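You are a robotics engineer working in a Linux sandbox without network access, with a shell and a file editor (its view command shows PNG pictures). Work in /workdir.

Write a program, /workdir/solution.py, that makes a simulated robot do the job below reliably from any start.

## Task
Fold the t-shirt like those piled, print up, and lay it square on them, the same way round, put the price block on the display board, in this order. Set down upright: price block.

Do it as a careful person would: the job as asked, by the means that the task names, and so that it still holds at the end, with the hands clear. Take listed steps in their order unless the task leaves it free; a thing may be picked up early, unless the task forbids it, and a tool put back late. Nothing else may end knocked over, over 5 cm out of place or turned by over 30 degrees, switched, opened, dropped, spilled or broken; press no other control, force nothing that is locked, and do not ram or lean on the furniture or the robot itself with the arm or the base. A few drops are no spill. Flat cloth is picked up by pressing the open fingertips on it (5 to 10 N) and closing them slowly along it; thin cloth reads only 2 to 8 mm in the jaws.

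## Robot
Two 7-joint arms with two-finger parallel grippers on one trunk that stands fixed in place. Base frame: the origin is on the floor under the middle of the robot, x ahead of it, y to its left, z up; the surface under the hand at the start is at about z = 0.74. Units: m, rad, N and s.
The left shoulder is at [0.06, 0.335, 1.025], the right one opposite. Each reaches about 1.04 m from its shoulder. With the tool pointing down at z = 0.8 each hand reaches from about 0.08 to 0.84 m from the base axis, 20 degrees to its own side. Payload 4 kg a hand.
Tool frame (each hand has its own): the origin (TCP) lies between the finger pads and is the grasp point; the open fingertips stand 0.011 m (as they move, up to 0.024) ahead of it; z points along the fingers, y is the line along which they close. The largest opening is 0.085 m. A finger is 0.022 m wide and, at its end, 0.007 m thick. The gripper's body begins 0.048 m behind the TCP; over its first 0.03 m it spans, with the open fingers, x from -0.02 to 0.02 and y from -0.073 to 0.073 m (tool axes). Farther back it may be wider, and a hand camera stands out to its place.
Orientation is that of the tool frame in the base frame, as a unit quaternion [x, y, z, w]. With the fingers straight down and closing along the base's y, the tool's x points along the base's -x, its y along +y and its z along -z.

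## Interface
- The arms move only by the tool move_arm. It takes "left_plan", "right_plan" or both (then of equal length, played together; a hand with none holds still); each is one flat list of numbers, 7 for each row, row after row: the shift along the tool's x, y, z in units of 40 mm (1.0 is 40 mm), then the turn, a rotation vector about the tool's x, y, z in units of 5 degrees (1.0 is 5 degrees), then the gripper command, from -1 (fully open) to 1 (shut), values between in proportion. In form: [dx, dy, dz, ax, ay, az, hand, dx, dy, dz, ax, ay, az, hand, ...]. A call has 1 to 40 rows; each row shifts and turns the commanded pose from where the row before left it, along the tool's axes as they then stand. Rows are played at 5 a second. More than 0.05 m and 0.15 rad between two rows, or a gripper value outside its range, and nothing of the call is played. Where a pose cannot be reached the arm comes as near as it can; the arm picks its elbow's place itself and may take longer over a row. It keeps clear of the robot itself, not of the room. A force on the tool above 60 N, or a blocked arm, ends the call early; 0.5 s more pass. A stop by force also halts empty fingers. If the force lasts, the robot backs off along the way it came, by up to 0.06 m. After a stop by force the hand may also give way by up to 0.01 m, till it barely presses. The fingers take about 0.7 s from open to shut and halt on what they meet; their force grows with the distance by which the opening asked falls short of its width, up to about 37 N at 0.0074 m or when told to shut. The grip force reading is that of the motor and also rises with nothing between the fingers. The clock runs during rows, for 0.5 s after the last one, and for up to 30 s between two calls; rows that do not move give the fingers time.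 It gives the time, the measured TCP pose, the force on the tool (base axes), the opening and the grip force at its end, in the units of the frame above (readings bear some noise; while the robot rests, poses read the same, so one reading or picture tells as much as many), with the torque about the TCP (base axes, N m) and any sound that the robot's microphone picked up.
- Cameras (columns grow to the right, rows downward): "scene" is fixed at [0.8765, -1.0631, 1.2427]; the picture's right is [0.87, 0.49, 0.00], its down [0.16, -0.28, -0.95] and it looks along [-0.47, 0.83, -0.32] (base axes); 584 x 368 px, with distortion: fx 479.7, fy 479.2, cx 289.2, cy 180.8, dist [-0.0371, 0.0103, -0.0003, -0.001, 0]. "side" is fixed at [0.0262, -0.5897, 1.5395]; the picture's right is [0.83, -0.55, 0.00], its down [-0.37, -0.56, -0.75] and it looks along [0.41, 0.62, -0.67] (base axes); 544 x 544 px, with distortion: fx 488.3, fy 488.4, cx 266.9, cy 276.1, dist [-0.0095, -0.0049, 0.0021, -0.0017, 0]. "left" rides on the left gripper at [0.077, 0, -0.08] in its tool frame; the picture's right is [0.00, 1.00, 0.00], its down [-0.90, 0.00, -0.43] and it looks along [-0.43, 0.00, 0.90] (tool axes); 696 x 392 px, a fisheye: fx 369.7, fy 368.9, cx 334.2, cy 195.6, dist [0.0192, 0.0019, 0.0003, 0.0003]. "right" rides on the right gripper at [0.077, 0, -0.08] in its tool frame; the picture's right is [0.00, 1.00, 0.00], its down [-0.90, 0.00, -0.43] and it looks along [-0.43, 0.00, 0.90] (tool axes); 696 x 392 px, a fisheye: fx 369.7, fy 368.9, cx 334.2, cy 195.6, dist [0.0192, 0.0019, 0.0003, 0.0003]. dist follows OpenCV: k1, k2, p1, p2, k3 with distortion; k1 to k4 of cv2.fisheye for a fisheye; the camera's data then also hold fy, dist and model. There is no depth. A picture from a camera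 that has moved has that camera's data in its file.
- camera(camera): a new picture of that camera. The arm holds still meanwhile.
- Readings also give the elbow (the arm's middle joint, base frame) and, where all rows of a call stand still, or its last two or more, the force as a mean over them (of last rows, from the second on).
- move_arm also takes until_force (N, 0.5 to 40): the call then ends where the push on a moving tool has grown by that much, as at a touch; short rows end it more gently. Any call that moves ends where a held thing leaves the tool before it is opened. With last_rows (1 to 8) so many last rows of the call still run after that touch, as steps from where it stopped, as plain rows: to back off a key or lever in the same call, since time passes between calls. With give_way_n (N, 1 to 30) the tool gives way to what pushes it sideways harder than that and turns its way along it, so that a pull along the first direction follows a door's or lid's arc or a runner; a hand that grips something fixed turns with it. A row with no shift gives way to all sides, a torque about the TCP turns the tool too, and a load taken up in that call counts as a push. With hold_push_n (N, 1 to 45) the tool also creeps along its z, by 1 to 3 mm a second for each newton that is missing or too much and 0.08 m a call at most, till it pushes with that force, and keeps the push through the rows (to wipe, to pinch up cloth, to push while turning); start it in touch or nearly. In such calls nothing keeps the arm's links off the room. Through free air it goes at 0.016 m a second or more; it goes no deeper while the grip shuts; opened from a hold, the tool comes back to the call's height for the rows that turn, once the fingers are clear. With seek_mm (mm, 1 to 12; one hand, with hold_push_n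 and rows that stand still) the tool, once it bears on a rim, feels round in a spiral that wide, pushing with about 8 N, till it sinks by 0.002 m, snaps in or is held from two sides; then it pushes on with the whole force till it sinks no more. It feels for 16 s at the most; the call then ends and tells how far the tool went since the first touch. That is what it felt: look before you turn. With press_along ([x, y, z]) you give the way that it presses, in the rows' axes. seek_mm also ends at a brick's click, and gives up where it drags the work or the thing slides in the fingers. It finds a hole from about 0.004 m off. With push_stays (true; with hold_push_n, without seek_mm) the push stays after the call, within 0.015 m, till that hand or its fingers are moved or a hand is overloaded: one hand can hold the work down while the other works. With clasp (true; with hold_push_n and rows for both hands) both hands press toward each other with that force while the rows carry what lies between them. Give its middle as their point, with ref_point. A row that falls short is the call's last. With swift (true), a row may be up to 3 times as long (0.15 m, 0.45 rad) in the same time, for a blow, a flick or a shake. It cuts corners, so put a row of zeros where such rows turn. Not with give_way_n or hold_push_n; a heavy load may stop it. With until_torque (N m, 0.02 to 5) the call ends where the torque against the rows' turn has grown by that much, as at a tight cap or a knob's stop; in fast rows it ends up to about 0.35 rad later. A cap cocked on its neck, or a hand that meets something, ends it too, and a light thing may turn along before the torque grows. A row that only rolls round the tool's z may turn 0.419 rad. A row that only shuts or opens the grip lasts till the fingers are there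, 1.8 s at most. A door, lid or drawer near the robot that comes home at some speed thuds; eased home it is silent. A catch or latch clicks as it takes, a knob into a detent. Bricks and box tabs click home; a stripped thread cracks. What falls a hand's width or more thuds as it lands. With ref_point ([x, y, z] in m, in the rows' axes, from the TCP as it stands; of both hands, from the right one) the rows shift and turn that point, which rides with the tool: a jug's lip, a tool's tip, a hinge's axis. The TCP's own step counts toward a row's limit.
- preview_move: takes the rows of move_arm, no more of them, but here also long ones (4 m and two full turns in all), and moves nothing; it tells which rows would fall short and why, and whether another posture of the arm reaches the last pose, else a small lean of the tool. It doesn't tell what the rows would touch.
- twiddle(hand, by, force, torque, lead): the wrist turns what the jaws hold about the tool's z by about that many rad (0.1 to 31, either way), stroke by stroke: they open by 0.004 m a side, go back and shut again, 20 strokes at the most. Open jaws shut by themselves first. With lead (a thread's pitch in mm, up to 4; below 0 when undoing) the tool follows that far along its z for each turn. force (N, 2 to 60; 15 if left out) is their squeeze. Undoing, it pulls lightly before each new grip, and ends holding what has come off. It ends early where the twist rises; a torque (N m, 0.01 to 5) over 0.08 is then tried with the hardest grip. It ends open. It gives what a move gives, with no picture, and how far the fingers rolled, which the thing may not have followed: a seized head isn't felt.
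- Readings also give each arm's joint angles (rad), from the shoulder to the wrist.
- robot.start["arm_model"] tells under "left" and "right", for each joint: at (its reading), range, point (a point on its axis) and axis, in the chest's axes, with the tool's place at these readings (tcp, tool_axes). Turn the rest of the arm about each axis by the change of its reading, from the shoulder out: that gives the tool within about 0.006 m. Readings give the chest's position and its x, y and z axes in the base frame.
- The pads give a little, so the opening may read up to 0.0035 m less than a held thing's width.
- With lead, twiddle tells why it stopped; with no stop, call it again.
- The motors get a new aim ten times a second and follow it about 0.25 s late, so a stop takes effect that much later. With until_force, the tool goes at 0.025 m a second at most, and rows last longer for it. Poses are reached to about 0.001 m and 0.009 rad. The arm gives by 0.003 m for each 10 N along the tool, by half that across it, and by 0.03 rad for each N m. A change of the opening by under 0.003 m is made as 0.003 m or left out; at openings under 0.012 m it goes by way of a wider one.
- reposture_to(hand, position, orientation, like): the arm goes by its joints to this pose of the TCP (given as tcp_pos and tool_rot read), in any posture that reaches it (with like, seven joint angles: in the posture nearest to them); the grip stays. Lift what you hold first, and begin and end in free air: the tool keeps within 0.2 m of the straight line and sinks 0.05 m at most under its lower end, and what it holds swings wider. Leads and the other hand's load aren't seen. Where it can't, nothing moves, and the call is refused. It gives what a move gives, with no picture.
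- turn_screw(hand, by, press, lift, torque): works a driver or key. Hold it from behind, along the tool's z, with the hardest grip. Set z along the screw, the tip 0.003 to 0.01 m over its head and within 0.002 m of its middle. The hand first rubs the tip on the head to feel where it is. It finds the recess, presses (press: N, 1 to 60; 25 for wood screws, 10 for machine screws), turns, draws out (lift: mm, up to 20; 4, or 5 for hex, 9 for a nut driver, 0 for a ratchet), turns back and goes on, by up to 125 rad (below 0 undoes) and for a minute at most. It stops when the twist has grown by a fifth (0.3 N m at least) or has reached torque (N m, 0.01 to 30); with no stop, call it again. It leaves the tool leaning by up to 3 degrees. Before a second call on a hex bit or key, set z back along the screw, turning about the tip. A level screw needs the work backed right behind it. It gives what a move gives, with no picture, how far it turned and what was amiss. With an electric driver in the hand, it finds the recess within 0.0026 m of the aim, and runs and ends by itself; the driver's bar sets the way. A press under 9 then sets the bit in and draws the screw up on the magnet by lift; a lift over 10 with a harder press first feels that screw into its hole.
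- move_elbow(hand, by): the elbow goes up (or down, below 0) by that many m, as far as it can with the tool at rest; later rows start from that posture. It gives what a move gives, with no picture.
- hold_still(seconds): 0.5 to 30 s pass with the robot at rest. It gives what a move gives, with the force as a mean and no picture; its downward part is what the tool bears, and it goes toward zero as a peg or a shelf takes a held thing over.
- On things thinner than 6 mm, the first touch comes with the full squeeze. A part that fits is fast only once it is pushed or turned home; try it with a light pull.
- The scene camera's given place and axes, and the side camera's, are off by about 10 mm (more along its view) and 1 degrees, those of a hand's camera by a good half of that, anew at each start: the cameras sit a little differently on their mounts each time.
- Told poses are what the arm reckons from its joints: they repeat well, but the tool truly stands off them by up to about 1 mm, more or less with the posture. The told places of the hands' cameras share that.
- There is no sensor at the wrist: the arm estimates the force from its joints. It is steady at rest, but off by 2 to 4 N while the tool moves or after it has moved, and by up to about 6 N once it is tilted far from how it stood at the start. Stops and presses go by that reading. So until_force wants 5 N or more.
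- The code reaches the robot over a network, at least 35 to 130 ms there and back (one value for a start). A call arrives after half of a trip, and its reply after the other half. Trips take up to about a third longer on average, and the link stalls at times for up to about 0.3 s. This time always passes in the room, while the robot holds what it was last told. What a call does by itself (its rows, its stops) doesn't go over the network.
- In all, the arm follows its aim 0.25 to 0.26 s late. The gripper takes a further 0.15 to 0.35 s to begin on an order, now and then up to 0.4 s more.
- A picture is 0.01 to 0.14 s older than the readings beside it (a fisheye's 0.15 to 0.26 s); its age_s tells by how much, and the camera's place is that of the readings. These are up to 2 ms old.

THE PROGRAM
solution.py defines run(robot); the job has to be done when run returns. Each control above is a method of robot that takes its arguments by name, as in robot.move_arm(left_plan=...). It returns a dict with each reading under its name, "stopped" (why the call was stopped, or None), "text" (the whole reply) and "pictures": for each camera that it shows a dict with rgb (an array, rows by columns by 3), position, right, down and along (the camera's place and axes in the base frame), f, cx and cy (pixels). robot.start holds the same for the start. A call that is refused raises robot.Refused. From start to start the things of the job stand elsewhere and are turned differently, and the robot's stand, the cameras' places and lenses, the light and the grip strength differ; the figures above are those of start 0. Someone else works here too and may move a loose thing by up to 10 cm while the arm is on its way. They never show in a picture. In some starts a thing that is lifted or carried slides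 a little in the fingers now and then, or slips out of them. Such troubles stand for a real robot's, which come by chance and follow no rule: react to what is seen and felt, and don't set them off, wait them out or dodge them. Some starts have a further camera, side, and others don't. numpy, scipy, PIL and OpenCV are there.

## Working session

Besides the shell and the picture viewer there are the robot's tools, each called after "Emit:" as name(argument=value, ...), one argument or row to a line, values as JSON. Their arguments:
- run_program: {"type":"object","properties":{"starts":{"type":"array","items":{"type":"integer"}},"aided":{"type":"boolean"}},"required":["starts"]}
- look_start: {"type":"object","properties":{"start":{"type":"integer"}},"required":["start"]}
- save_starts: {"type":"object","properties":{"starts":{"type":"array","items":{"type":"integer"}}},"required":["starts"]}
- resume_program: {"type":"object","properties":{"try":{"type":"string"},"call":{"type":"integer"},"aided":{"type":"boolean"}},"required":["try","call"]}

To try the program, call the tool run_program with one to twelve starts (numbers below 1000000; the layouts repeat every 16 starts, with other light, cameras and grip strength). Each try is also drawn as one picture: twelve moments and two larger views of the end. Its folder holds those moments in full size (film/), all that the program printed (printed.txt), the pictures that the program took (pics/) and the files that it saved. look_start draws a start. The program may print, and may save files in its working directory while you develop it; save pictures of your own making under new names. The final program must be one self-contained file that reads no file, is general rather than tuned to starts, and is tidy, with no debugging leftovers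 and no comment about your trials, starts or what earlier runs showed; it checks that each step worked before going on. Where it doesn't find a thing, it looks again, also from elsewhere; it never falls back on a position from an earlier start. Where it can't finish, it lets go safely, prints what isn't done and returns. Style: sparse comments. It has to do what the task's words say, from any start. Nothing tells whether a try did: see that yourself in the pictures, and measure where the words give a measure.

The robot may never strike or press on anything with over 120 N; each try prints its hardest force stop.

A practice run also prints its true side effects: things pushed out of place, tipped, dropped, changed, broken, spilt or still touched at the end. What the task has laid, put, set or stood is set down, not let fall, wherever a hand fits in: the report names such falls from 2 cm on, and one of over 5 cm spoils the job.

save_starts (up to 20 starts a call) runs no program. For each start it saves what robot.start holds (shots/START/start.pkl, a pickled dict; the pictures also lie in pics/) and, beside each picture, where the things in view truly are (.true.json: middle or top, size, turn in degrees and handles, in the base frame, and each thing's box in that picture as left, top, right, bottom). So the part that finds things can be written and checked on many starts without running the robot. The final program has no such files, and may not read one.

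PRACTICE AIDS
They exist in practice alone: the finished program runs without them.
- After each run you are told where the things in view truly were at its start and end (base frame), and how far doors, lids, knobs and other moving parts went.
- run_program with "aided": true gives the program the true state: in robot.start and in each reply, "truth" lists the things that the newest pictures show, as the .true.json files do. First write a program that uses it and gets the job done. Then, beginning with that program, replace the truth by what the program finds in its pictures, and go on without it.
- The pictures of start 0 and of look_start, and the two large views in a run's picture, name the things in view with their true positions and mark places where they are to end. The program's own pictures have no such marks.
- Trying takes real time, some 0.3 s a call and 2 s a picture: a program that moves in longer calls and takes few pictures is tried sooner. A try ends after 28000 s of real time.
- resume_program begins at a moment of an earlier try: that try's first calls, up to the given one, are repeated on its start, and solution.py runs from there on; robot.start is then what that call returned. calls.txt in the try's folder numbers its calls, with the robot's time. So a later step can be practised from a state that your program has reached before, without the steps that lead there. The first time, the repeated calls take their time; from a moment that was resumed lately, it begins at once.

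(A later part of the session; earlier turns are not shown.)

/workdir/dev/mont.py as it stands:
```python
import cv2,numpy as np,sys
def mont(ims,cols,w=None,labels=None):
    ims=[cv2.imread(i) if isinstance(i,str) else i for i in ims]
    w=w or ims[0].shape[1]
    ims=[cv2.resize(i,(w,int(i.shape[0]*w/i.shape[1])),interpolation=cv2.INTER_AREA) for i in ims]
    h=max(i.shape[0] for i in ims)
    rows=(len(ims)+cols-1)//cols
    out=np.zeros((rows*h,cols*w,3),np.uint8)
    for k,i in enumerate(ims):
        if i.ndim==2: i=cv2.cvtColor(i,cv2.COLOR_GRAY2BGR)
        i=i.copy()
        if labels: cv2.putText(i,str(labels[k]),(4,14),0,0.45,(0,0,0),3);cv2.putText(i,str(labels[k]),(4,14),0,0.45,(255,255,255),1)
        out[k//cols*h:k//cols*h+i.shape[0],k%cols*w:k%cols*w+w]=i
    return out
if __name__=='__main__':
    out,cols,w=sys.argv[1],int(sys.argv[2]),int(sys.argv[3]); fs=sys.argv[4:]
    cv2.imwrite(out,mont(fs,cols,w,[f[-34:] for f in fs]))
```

View /tmp/m1.jpg

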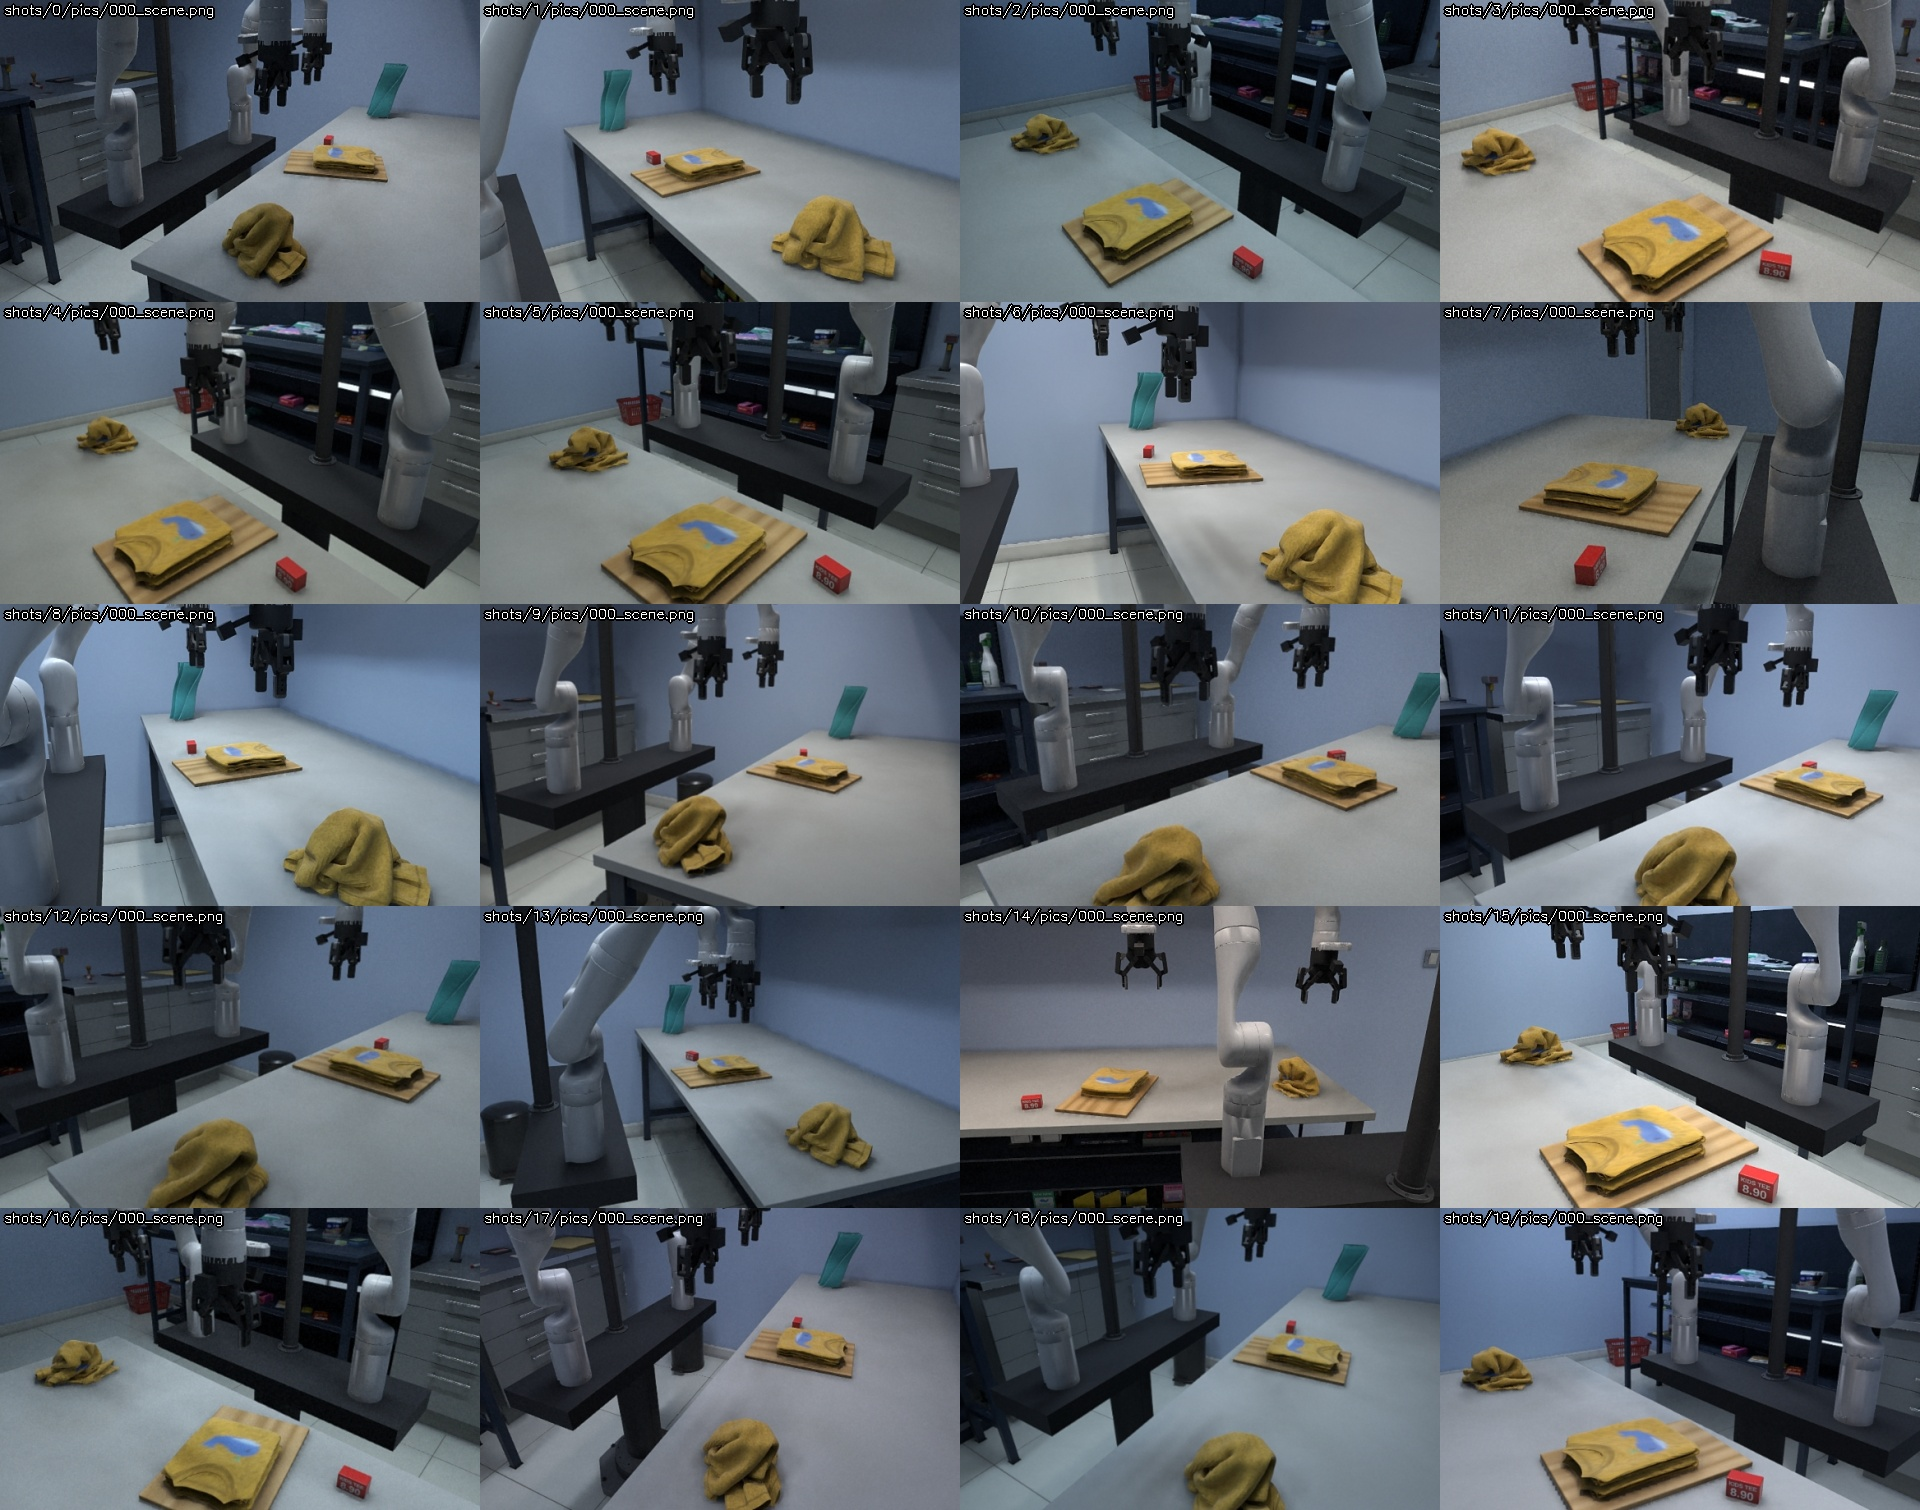

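View /tmp/m2.jpg

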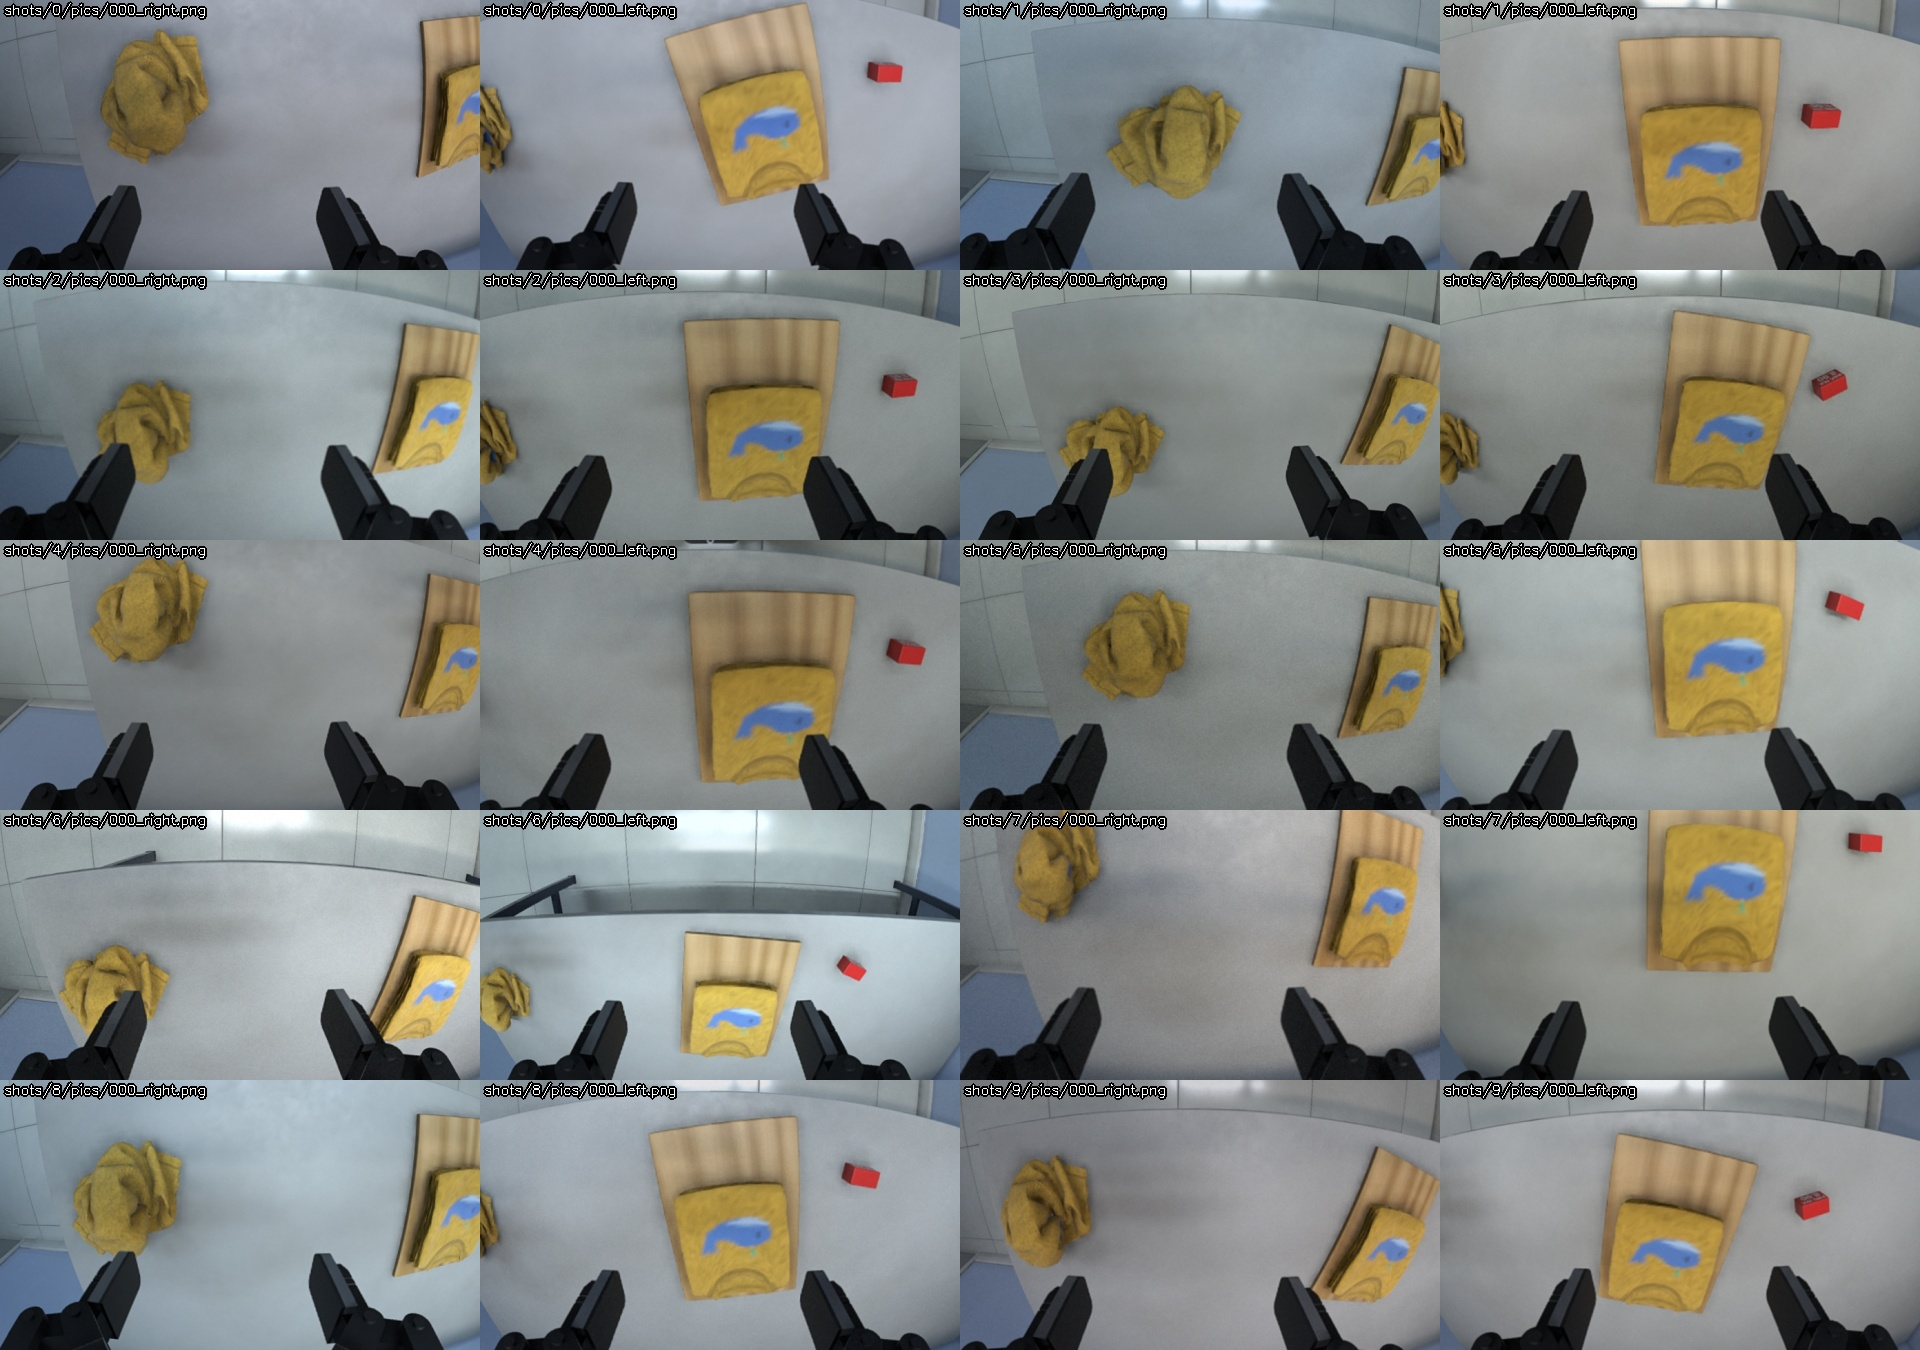

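View /tmp/m3.jpg

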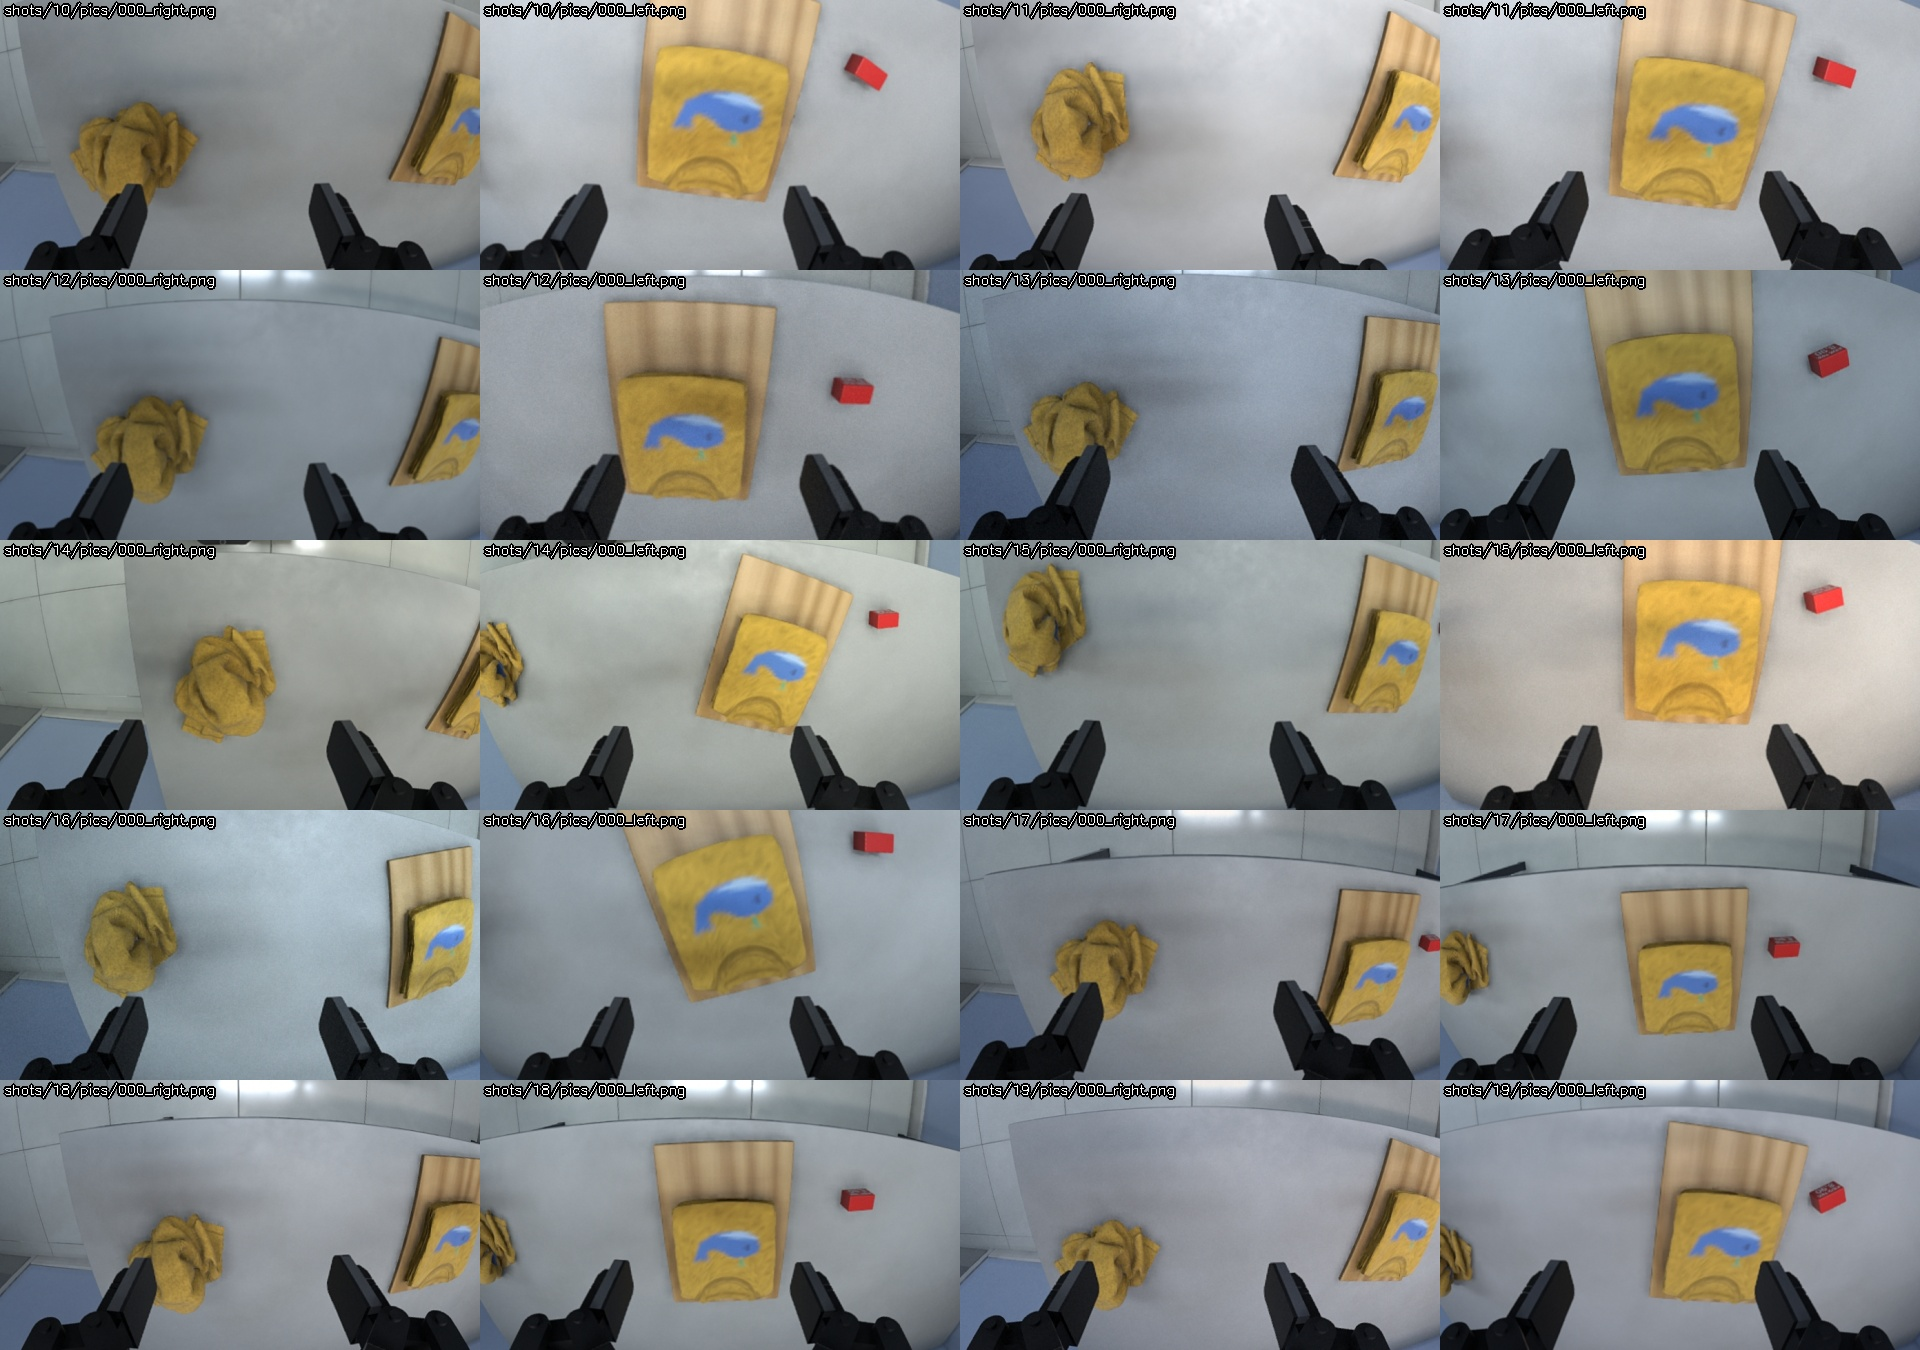

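```bash
cd /workdir; cat > dev/core0.py <<'E'
import time
import numpy as np
import cv2
from scipy.spatial.transform import Rotation as Rot, Slerp

HANDS = ("left", "right")
DOWN = np.diag([-1.0, 1.0, -1.0])

def down(yaw=0.0, pitch=0.0, roll=0.0):
    """yaw about base z, pitch about the tool's y, roll about the tool's x (deg)"""
    return (Rot.from_euler("z", yaw, degrees=True).as_matrix() @ DOWN
            @ Rot.from_euler("YX", [pitch, roll], degrees=True).as_matrix())

def grip_for(width):
    return float(np.clip(1 - 2 * width / 0.085, -1, 1))

class Bot:
    def __init__(self, robot):
        self.r = robot
        self.s = robot.start
        self.g = {h: (1.0 if self.s[h + "_gripper_width"] < 0.02 else grip_for(self.s[h + "_gripper_width"])) for h in HANDS}
        self.t0 = time.time()
    def pos(self, h): return np.array(self.s[h + "_tcp_pos"], float)
    def rot(self, h): return Rot.from_quat(self.s[h + "_tool_rot"]).as_matrix()
    def width(self, h): return self.s[h + "_gripper_width"]
    def log(self, tag=""):
        s = self.s
        print(f"{tag} t={s['t']:.1f} real={time.time()-self.t0:.0f}", *[f"| {h[0]} {np.round(self.pos(h),4).tolist()} w={self.width(h):.4f} ff={s[h+'_finger_force']} F={s[h+'_ft_force']}" for h in HANDS], s.get("stopped"))
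    def play(self, tracks, **kw):
        n = max(len(t) for t in tracks.values())
        for a in range(0, n, 40):
            plans = {}
            for h, tr in tracks.items():
                tr = tr + [tr[-1]] * (n - len(tr))
                p, R = self.pos(h), self.rot(h)
                rows = []
                for q, Q, g in tr[a:a + 40]:
                    rows += list(R.T @ (q - p) / 0.04) + list(np.degrees(Rot.from_matrix(R.T @ Q).as_rotvec()) / 5) + [g]
                    p, R = q, Q
                    self.g[h] = g
                plans[h + "_plan"] = [float(v) for v in rows]
            self.s = self.r.move_arm(**plans, **kw)
            if self.s["stopped"]:
                break
        return self.s
    def go(self, step=0.04, turn=0.13, wait=0, left=None, right=None, **kw):
        """each hand: list of (pos|None, R|None, grip|None)"""
        ways = {h: (w if isinstance(w, list) else [w]) for h, w in (("left", left), ("right", right)) if w is not None}
        cur = {h: (self.pos(h), self.rot(h), self.g[h]) for h in ways}
        tracks = {h: [] for h in ways}
        for k in range(max(len(w) for w in ways.values())):
            nxt, n = {}, 1
            st = step[k] if isinstance(step, (list, tuple)) else step
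            for h, w in ways.items():
                wp = tuple(w[min(k, len(w) - 1)]) + (None, None)
                nxt[h] = tuple(c if v is None else (np.array(v, float) if i < 2 else v) for i, (c, v) in enumerate(zip(cur[h], wp)))
                n = max(n, int(np.ceil(np.linalg.norm(nxt[h][0] - cur[h][0]) / st)), int(np.ceil(Rot.from_matrix(cur[h][1].T @ nxt[h][1]).magnitude() / turn)))
            for h in ways:
                rv = Rot.from_matrix(cur[h][1].T @ nxt[h][1]).as_rotvec()
                for i in range(1, n + 1):
                    u = i / n
                    tracks[h].append((cur[h][0] + u * (nxt[h][0] - cur[h][0]), cur[h][1] @ Rot.from_rotvec(u * rv).as_matrix(), cur[h][2] + u * (nxt[h][2] - cur[h][2])))
            cur = nxt
        for h in ways:
            tracks[h] += [tracks[h][-1]] * wait
        return self.play(tracks, **kw)
    def grip(self, n=1, wait=0, left=None, right=None, **kw):
        tr = {}
        for h, g in (("left", left), ("right", right)):
            if g is not None:
                tr[h] = [(self.pos(h), self.rot(h), self.g[h] + (g - self.g[h]) * min(1, i / n)) for i in range(1, n + wait + 1)]
        return self.play(tr, **kw)
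    def cam(self, name):
        r = self.r.camera(camera=name)
        if "truth" in r:
            for t in (r["truth"]["things"] if isinstance(r["truth"], dict) else r["truth"]):
                if t["name"] == "yellow t-shirt": print("   truth", {k: v for k, v in t.items() if k not in ("name", "box")})
        return r["pictures"][name]

def truth(s, name):
    T = s["truth"]["things"] if isinstance(s["truth"], dict) else s["truth"]
    return [t for t in T if t["name"] == name]

def look_at(target, dist, yaw, pitch):
    R = down(yaw, pitch)
    along = R @ np.array([-0.43, 0, 0.903]); dn = R @ np.array([-0.903, 0, -0.43])
    d = along - 0.12 * dn
    cam = np.array(target) - dist * d / np.linalg.norm(d)
    return cam - R @ np.array([0.077, 0, -0.08]), R
E
cat > dev/e1.py <<'E'
def run(robot):
    b = Bot(robot)
    print(robot.start["truth"])
    sh = truth(robot.start, "yellow t-shirt")[0]
    pile = truth(robot.start, "folded yellow t-shirt")[0]
    c = np.array(sh["centre"]); pc = np.array(pile["centre"])
    r = b.go(right=look_at(c, 0.3, 0, 18), left=look_at(pc, 0.28, 0, 18))
    print(r["text"], list(r["pictures"]), list(r)); b.log()
    b.cam("right"); b.cam("left"); b.log()
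    for yaw, pitch in ((0, -30), (-80, -30), (-170, -20), (-260, -30)):
        b.go(right=look_at(c, 0.25, yaw, pitch)); b.log()
        b.cam("right")
    b.go(right=([0.4, -0.5, 1.1], down(-180)))
    for yaw, pitch in ((0, -40), (90, -45), (180, -35)):
        b.go(left=look_at(pc, 0.27, yaw, pitch)); b.log()
        b.cam("left")
    r = robot.preview_move(left_plan=[0, 0, -10, 0, 0, 0, -1, 15, 0, 0, 0, 0, 0, -1])
    print(r)
E
cat dev/core0.py dev/e1.py > solution.py
```

```text
(no output)
```

Emit:
run_program(
  starts=[0],
  aided=true,
)

```text
start 0: the program ran to its end; ended at 28 s after 19 calls; force stops 0; side effects: none; picture: runs/002_start0/film.png
truly, at the start (base frame, m): yellow t-shirt middle [0.53, -0.367, 0.772], its own corners (two of the hem, then the upper outer ends) [[0.456, -0.396, 0.741], [0.523, -0.366, 0.741], [0.608, -0.445, 0.741], [0.454, -0.311, 0.741]], the middle of its top edge [0.617, -0.363, 0.745], 20% lying open; price block middle [0.403, 0.467, 0.758], turned -84.0 degrees; display board top [0.376, 0.209, 0.752], turned -74.0 degrees; folded yellow t-shirt middle [0.534, 0.253, 0.783], turned -73.0 degrees; folded yellow t-shirt middle [0.536, 0.256, 0.762], turned -74.0 degrees; display board middle [0.501, 0.245, 0.746], turned -74.0 degrees
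truly, at the end (base frame, m): yellow t-shirt middle [0.53, -0.367, 0.772], its own corners (two of the hem, then the upper outer ends) [[0.456, -0.396, 0.741], [0.523, -0.366, 0.741], [0.608, -0.445, 0.741], [0.454, -0.311, 0.741]], the middle of its top edge [0.617, -0.363, 0.745], 20% lying open; price block middle [0.403, 0.467, 0.758], turned -84.0 degrees; display board top [0.376, 0.209, 0.752], turned -74.0 degrees; folded yellow t-shirt middle [0.534, 0.253, 0.783], turned -73.0 degrees; folded yellow t-shirt middle [0.536, 0.256, 0.762], turned -74.0 degrees; display board middle [0.501, 0.245, 0.746], turned -74.0 degrees
6, 0.741], [0.608, -0.445, 0.741], [0.454, -0.311, 0.741]], 'lies_open': 0.2, 'neck': [0.617, -0.363, 0.745]}
 t=25.5 real=35 | l [0.5349, 0.123, 0.9005] w=0.0851 ff=0.1 F=[0.5, -0.3, 1.2] | r [0.4011, -0.4996, 1.1006] w=0.0851 ff=0.0 F=[3.0, 0.3, -1.9] None
   truth {'centre': [0.53, -0.367, 0.772], 'corners': [[0.418, -0.35, 0.744], [0.612, -0.464, 0.748], [0.638, -0.378, 0.742], [0.432, -0.295, 0.743]], 'top_z': 0.851, 'own_corners': [[0.456, -0.396, 0.741], [0.523, -0.366, 0.741], [0.608, -0.445, 0.741], [0.454, -0.311, 0.741]], 'lies_open': 0.2, 'neck': [0.617, -0.363, 0.745]}
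 t=27.4 real=39 | l [0.5749, 0.1704, 0.9088] w=0.0851 ff=0.1 F=[2.1, -1.1, 4.7] | r [0.4013, -0.4996, 1.1005] w=0.0851 ff=0.1 F=[3.4, 0.2, -2.2] None
   truth {'centre': [0.53, -0.367, 0.772], 'corners': [[0.418, -0.35, 0.744], [0.612, -0.464, 0.748], [0.638, -0.378, 0.742], [0.432, -0.295, 0.743]], 'top_z': 0.851, 'own_corners': [[0.456, -0.396, 0.741], [0.523, -0.366, 0.741], [0.608, -0.445, 0.741], [0.454, -0.311, 0.741]], 'lies_open': 0.2, 'neck': [0.617, -0.363, 0.745]}
{'stopped': None, 'text': 'left hand would fall short: row 1, 2 (row 1: joint 6 at its end (1 is at the shoulder); short by 0.397 m and 0.0 rad; no clear posture reaches the last pose from here)', 'left hand would fall short': 'row 1, 2 (row 1: joint 6 at its end (1 is at the shoulder); short by 0.397 m and 0.0 rad; no clear posture reaches the last pose from here)', 'truth': [{'name': 'yellow t-shirt', 'centre': [0.53, -0.367, 0.772], 'corners': [[0.418, -0.35, 0.744], [0.612, -0.464, 0.748], [0.638, -0.378, 0.742], [0.432, -0.295, 0.743]], 'top_z': 0.851, 'own_corners': [[0.456, -0.396, 0.741], [0.523, -0.366, 0.741], [0.608, -0.445, 0.741], [0.454, -0.311, 0.741]], 'lies_open': 0.2, 'neck': [0.617, -0.363, 0.745]}, {'name': 'price block', 'centre': [0.403, 0.467, 0.758], 'size': [0.056, 0.03, 0.036], 'yaw': -84.0, 'tilt': 0, 'foot_top_z': [0.74, 0.776]}, {'name': 'display board', 'top': [0.376, 0.209, 0.752], 'size': [0.23, 0.08], 'yaw': -74.0}, {'name': 'folded yellow t-shirt', 'centre': [0.534, 0.253, 0.783], 'size': [0.189, 0.229, 0.021], 'yaw': -73.0, 'tilt': 0, 'foot_top_z': [0.773, 0.793]}, {'name': 'folded yellow t-shirt', 'centre': [0.536, 0.256, 0.762], 'size': [0.189, 0.229, 0.021], 'yaw': -74.0, 'tilt': 0, 'foot_top_z': [0.752, 0.773]}, {'name': 'display board', 'centre': [0.501, 0.245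, 0.746], 'size': [0.23, 0.34, 0.012], 'yaw': -74.0, 'tilt': 0, 'foot_top_z': [0.74, 0.752]}], 'pictures': {}}
```

```bash
ls /workdir
```

```text
dev
pics
runs
shots
solution.py
start0
```

```bash
cd /workdir; ls -R runs/002_start0 | head -60; grep -v truth runs/002_start0/printed.txt | cut -c1-300; cut -c1-200 runs/002_start0/calls.txt | head -5; python3 dev/mont.py /tmp/m1.jpg 3 696 runs/002_start0/pics/*.png
```

```text
runs/002_start0:
calls.txt
film
film.png
pics
printed.txt
solution.py

runs/002_start0/film:
00_0s.png
01_0s.png
02_8s.png
03_8s.png
04_14s.png
05_14s.png
06_22s.png
07_22s.png
08_27s.png
09_27s.png
10_28s.png
11_28s.png

runs/002_start0/pics:
000_left.json
000_left.png
000_right.json
000_right.png
000_scene.json
000_scene.png
000_side.json
000_side.png
002_right.json
002_right.png
003_left.json
003_left.png
005_right.json
005_right.png
008_right.json
008_right.png
010_right.json
010_right.png
013_right.json
013_right.png
017_left.json
017_left.png
019_left.json
019_left.png
022_left.json
022_left.png
[{'name': 'yellow t-shirt', 'centre': [0.53, -0.367, 0.772], 'corners': [[0.418, -0.35, 0.744], [0.612, -0.464, 0.748], [0.638, -0.378, 0.742], [0.432, -0.295, 0.743]], 'top_z': 0.851, 'own_corners': [[0.456, -0.396, 0.741], [0.523, -0.366, 0.741], [0.608, -0.445, 0.741], [0.454, -0.311, 0.741]], 'l
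t: 2.3
left_tcp_pos: [0.5798, 0.252, 0.9637]
left_tool_rot: [0.001, 0.988, 0.0, -0.157]
left_ft_force: [0.4, -3.3, 3.1]
left_moment: [0.43, -0.09, -0.05]
left_gripper_width: 0.0851
left_finger_force: 0.1
left_joint angles: [-0.026, 0.864, -0.394, 0.894, 0.213, 1.735, 2.862]
left_elbow: [0.3783, 0.344, 1.3]
right_tcp_pos: [0.5747, -0.3673, 0.9715]
right_tool_rot: [0.0, 0.988, -0.002, -0.156]
right_ft_force: [-0.5, 2.0, -2.6]
right_moment: [-0.2, -0.11, 0.14]
right_gripper_width: 0.0851
right_finger_force: 0.1
right_joint angles: [-0.377, 0.939, -0.89, 0.92, 0.59, 1.824, 2.841]
right_elbow: [0.37, -0.4609, 1.2772]
left joints allow a turn about the tool's z of: [0.349, -6.283]
right joints allow a turn about the tool's z of: [6.283, -0.349]
chest position: [-0.0001, 0.0001, 1.0246]
 t=2.3 real=2 | l [0.5798, 0.252, 0.9637] w=0.0851 ff=0.1 F=[0.4, -3.3, 3.1] | r [0.5747, -0.3673, 0.9715] w=0.0851 ff=0.1 F=[-0.5, 2.0, -2.6] None
 t=2.3 real=5 | l [0.5798, 0.252, 0.9637] w=0.0851 ff=0.1 F=[0.4, -3.3, 3.1] | r [0.5747, -0.3673, 0.9715] w=0.0851 ff=0.1 F=[-0.5, 2.0, -2.6] None
 t=4.8 real=7 | l [0.5797, 0.252, 0.9634] w=0.0851 ff=0.0 F=[-0.5, -2.4, 4.8] | r [0.4482, -0.3663, 0.9076] w=0.0851 ff=0.0 F=[-0.2, -2.3, -0.9] None
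 t=7.7 real=11 | l [0.5792, 0.2528, 0.9634] w=0.0851 ff=0.1 F=[-0.3, -0.2, 4.2] | r [0.5173, -0.2871, 0.9065] w=0.0851 ff=0.1 F=[-1.4, 0.0, -2.3] None
 t=10.9 real=16 | l [0.5791, 0.2527, 0.9636] w=0.0851 ff=0.0 F=[0.0, -3.0, 3.1] | r [0.5856, -0.3576, 0.9185] w=0.0851 ff=0.1 F=[0.9, 1.8, -2.5] None
 t=14.1 real=21 | l [0.5792, 0.2525, 0.9635] w=0.0851 ff=0.1 F=[2.7, -3.1, 2.5] | r [0.5438, -0.4466, 0.9066] w=0.0851 ff=0.1 F=[-0.4, 1.4, -1.3] None
 t=21.9 real=30 | l [0.4242, 0.2528, 0.9143] w=0.0851 ff=0.0 F=[2.6, -1.2, -0.5] | r [0.4011, -0.4997, 1.1005] w=0.0851 ff=0.0 F=[2.4, 0.5, -1.8] None
 t=25.5 real=35 | l [0.5349, 0.123, 0.9005] w=0.0851 ff=0.1 F=[0.5, -0.3, 1.2] | r [0.4011, -0.4996, 1.1006] w=0.0851 ff=0.0 F=[3.0, 0.3, -1.9] None
 t=27.4 real=39 | l [0.5749, 0.1704, 0.9088] w=0.0851 ff=0.1 F=[2.1, -1.1, 4.7] | r [0.4013, -0.4996, 1.1005] w=0.0851 ff=0.1 F=[3.4, 0.2, -2.2] None
1 2.3 s move_arm
2 2.4 s camera
3 2.6 s camera
4 4.8 s move_arm
5 4.9 s camera
```

View /tmp/m1.jpg

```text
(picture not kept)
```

```bash
cd /workdir; cat > dev/vis0.py <<'E'
TABLE_Z = 0.74

def project(pic, P):
    d = np.asarray(P, float) - pic["position"]
    x, y, z = d @ pic["right"], d @ pic["down"], d @ pic["along"]
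    k = list(pic.get("dist", [0] * 5))
    if pic.get("model") == "fisheye":
        r = np.hypot(x, y) + 1e-9
        t = np.arctan2(r, z)
        t2 = t * t
        s = t * (1 + t2 * (k[0] + t2 * (k[1] + t2 * (k[2] + t2 * k[3])))) / r
        u, v, ok = x * s, y * s, t < 1.4
    else:
        ok = z > 0.05
        x, y = x / np.maximum(z, 0.05), y / np.maximum(z, 0.05)
        r2 = x * x + y * y
        ok = ok & (r2 < 1.5)
        s = 1 + r2 * (k[0] + r2 * (k[1] + r2 * k[4]))
        u = x * s + 2 * k[2] * x * y + k[3] * (r2 + 2 * x * x)
        v = y * s + k[2] * (r2 + 2 * y * y) + 2 * k[3] * x * y
    return np.stack([np.where(ok, pic["cx"] + pic["f"] * u, -99), np.where(ok, pic["cy"] + pic.get("fy", pic["f"]) * v, -99)], -1)

def topdown(pic, x0, x1, y0, y1, res=0.002, z=TABLE_Z):
    X, Y = np.meshgrid(np.arange(x1, x0, -res), np.arange(y1, y0, -res), indexing="ij")
    uv = project(pic, np.stack([X, Y, np.full_like(X, z)], -1)).astype(np.float32)
    return cv2.remap(pic["rgb"], uv[..., 0], uv[..., 1], cv2.INTER_CUBIC)
E
cat > dev/util.py <<'E'
import json,cv2,numpy as np,pickle,glob,sys
sys.path.insert(0,'/workdir/dev')
from mont import mont
exec(open('/workdir/dev/vis0.py').read())
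def load(f):
    p=json.load(open(f[:-4]+'.json'))
    for k in ('position','right','down','along'): p[k]=np.array(p[k])
    p['rgb']=cv2.imread(f)[...,::-1].copy()
    return p
def grid(im,x0,x1,y0,y1,res,step=0.1):
    im=np.ascontiguousarray(im)
    for x in np.arange(np.ceil(x0/step)*step,x1,step):
        r=int((x1-x)/res); cv2.putText(im,f'{x:.2f}',(0,r+4),0,0.35,(0,255,0),1)
        for y in np.arange(np.ceil(y0/step)*step,y1,step): cv2.drawMarker(im,(int((y1-y)/res),r),(0,255,0),cv2.MARKER_CROSS,4,1)
    for y in np.arange(np.ceil(y0/step)*step,y1,step):
        cv2.putText(im,f'{y:.2f}'.rstrip('0'),(int((y1-y)/res)-12,im.shape[0]-3),0,0.35,(0,255,0),1)
    return im
E
cat > /tmp/a.py <<'E'
import sys; sys.path.insert(0,'/workdir/dev')
from util import *
ims=[]
S=[0,4,6,7,9,14,17,13]
for s in S:
    d=pickle.load(open(f'shots/{s}/start.pkl','rb'))
    box=(0.15,1.35,-0.85,1.05,0.003)
    out=None
    for c in ('scene','left','right'):
        t=topdown(d['pictures'][c],*box)
        if out is None: out=t
        else:
            m=t.max(-1)>70; out[m]=t[m]
    ims.append(grid(out[...,::-1],*box))
cv2.imwrite('/tmp/m1.jpg',mont(ims,2,None,S))
E
python3 /tmp/a.py
```

```text
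(no output)
```

View /tmp/m1.jpg

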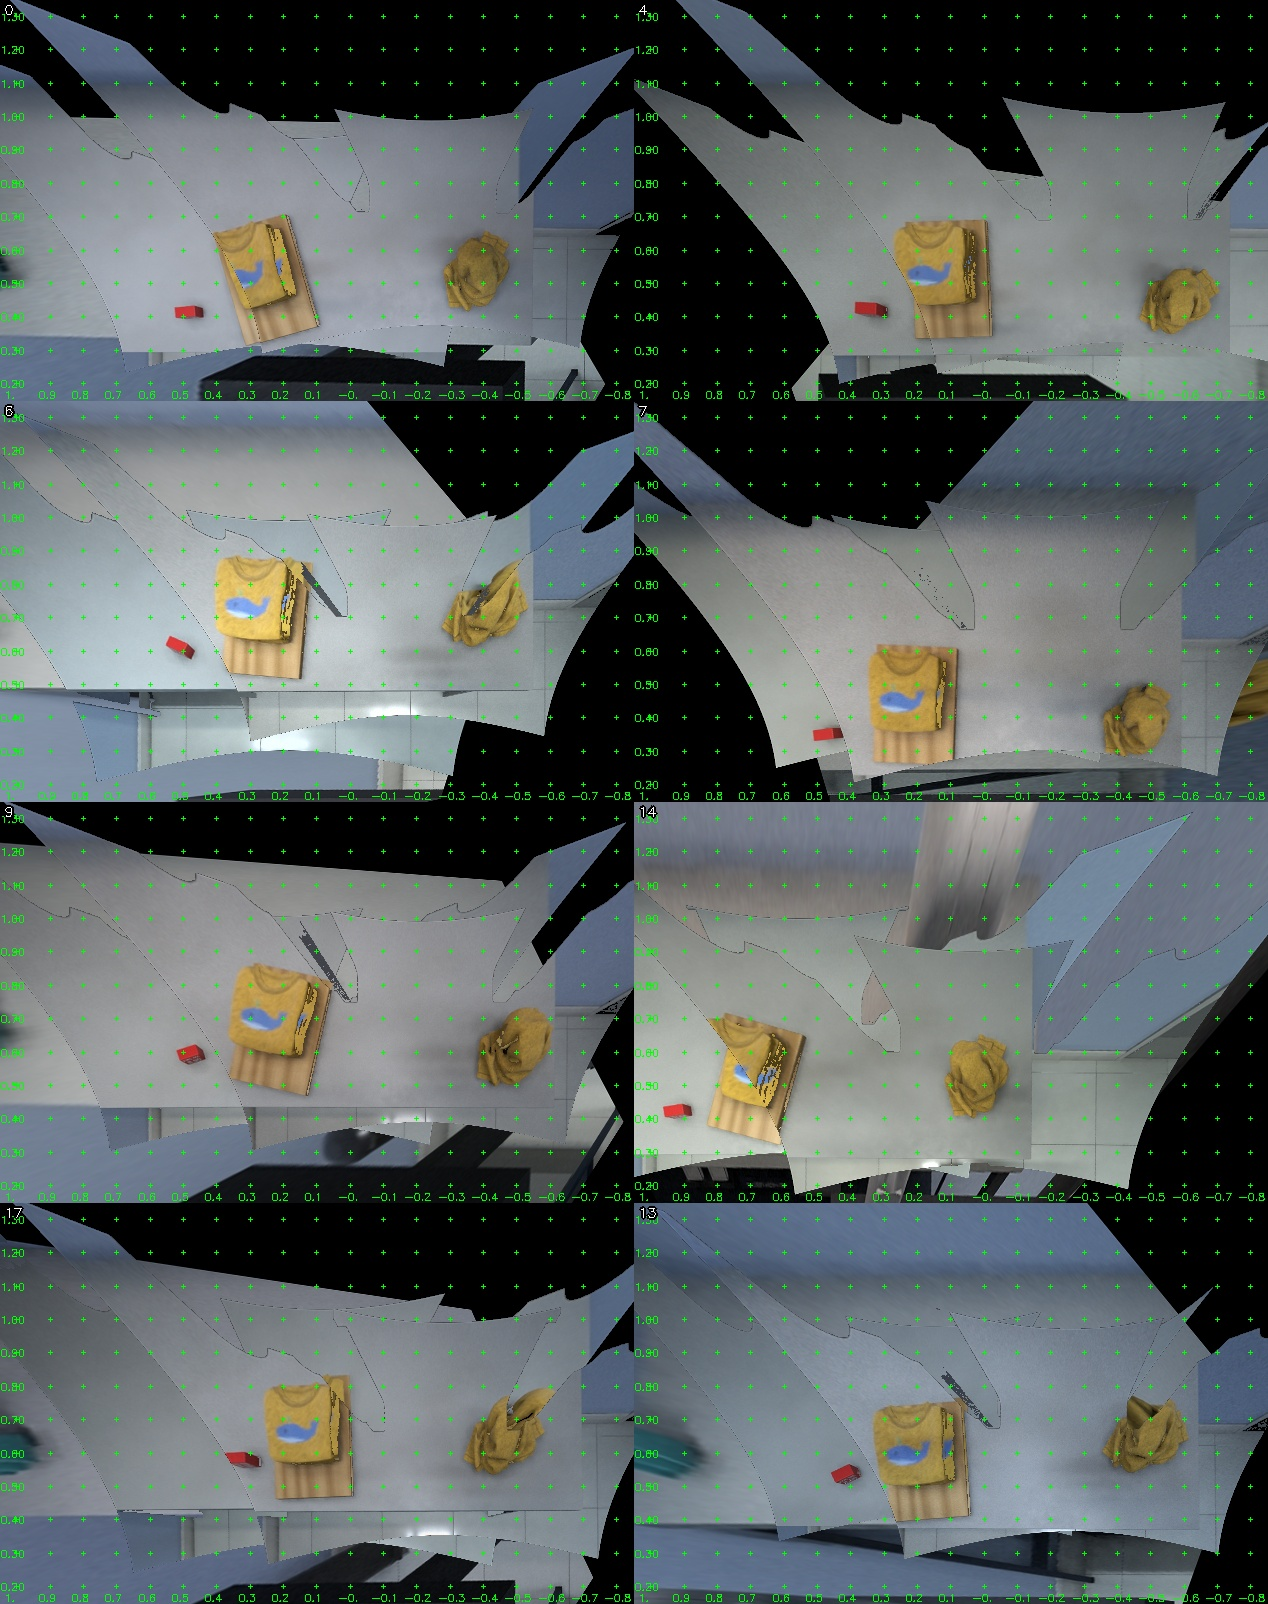

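```bash
cd /workdir; cat >> dev/core0.py <<'E'

def tip_ahead(w):
    s = (w / 2 - 0.005) / 0.057
    return 0.024 - 0.057 * (1 - np.sqrt(1 - s * s))

def shirt_truth(b):
    t = truth(b.s, "yellow t-shirt")
    return t[0] if t else None

def pinch(b, width=0.05, push=7, above=0.05, n=8, z0=0.012, **at):
    """at: hand=(xy or xyz, R)"""
    def tcp(p, R, z): return np.array([p[0], p[1], (p[2] if len(p) > 2 else 0.74) + z]) - R[:, 2] * tip_ahead(width)
    b.go(**{h: [(tcp(p, R, above + 0.05), R, grip_for(width)), (tcp(p, R, z0 + 0.01), R)] for h, (p, R) in at.items()})
    b.log("above")
    for h, (p, R) in at.items():
        b.go(step=0.004, until_force=6, **{h: (tcp(p, R, -0.006), R)})
        b.log("touch")
        b.grip(n=n, wait=2, hold_push_n=push, press_along=[float(v) for v in R.T @ [0, 0, -1]], **{h: 1.0})
        b.log("shut")
E
sed -i 's/if t\["name"\] == "yellow t-shirt": print.*/if t["name"] == "yellow t-shirt": print("   truth", t["own_corners"], t["neck"], t["lies_open"], t["top_z"])/' dev/core0.py
cat > dev/e2.py <<'E'
def run(robot):
    b = Bot(robot)
    sh = shirt_truth(b)
    c = np.array(sh["centre"]); oc = np.array(sh["own_corners"])
    print(oc, sh["corners"])
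    b.go(left=([0.45, 0.25, 1.0], down(60)), right=([0.5, -0.2, 1.0], down(-120)))
    pinch(b, width=0.04, left=(oc[3][:2] + [-0.01, 0.0], down(-20, 15)), right=(oc[2][:2] + [0.01, 0], down(-220, 10)))
    b.cam("left"); b.cam("right"); b.cam("side")
    b.go(left=(b.pos("left") + [0, 0.03, 0.15],), right=(b.pos("right") + [0, -0.03, 0.15],)); b.log("lift")
    b.cam("scene"); b.cam("side")
    b.go(left=([0.6, 0.38, 1.15], down(90)), right=([0.6, -0.02, 1.15], down(-90))); b.log("lift")
    b.cam("scene"); b.cam("side")
    b.go(left=([0.65, 0.42, 1.25], down(90, 0, -30)), right=([0.65, -0.04, 1.25], down(-90, 0, 30))); b.log("lift")
    b.cam("scene"); b.cam("side"); b.cam("left")
E
cat dev/core0.py dev/e2.py > solution.py
cat > dev/show.sh <<'E'
#!/bin/bash
# show.sh [run dir] [cols] [width] [glob]
cd /workdir
R=${1:-last}; [ "$R" = last ] && R=$(ls -d runs/* | tail -1) || R=$(ls -d runs/$1* | tail -1)
python3 dev/mont.py /tmp/m1.jpg ${2:-4} ${3:-480} $(ls $R/pics/${4:-*}.png | grep -v /000_)
cut -c1-220 $R/printed.txt | tail -${5:-60}; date
E
chmod +x dev/show.sh
```

```text
(no output)
```

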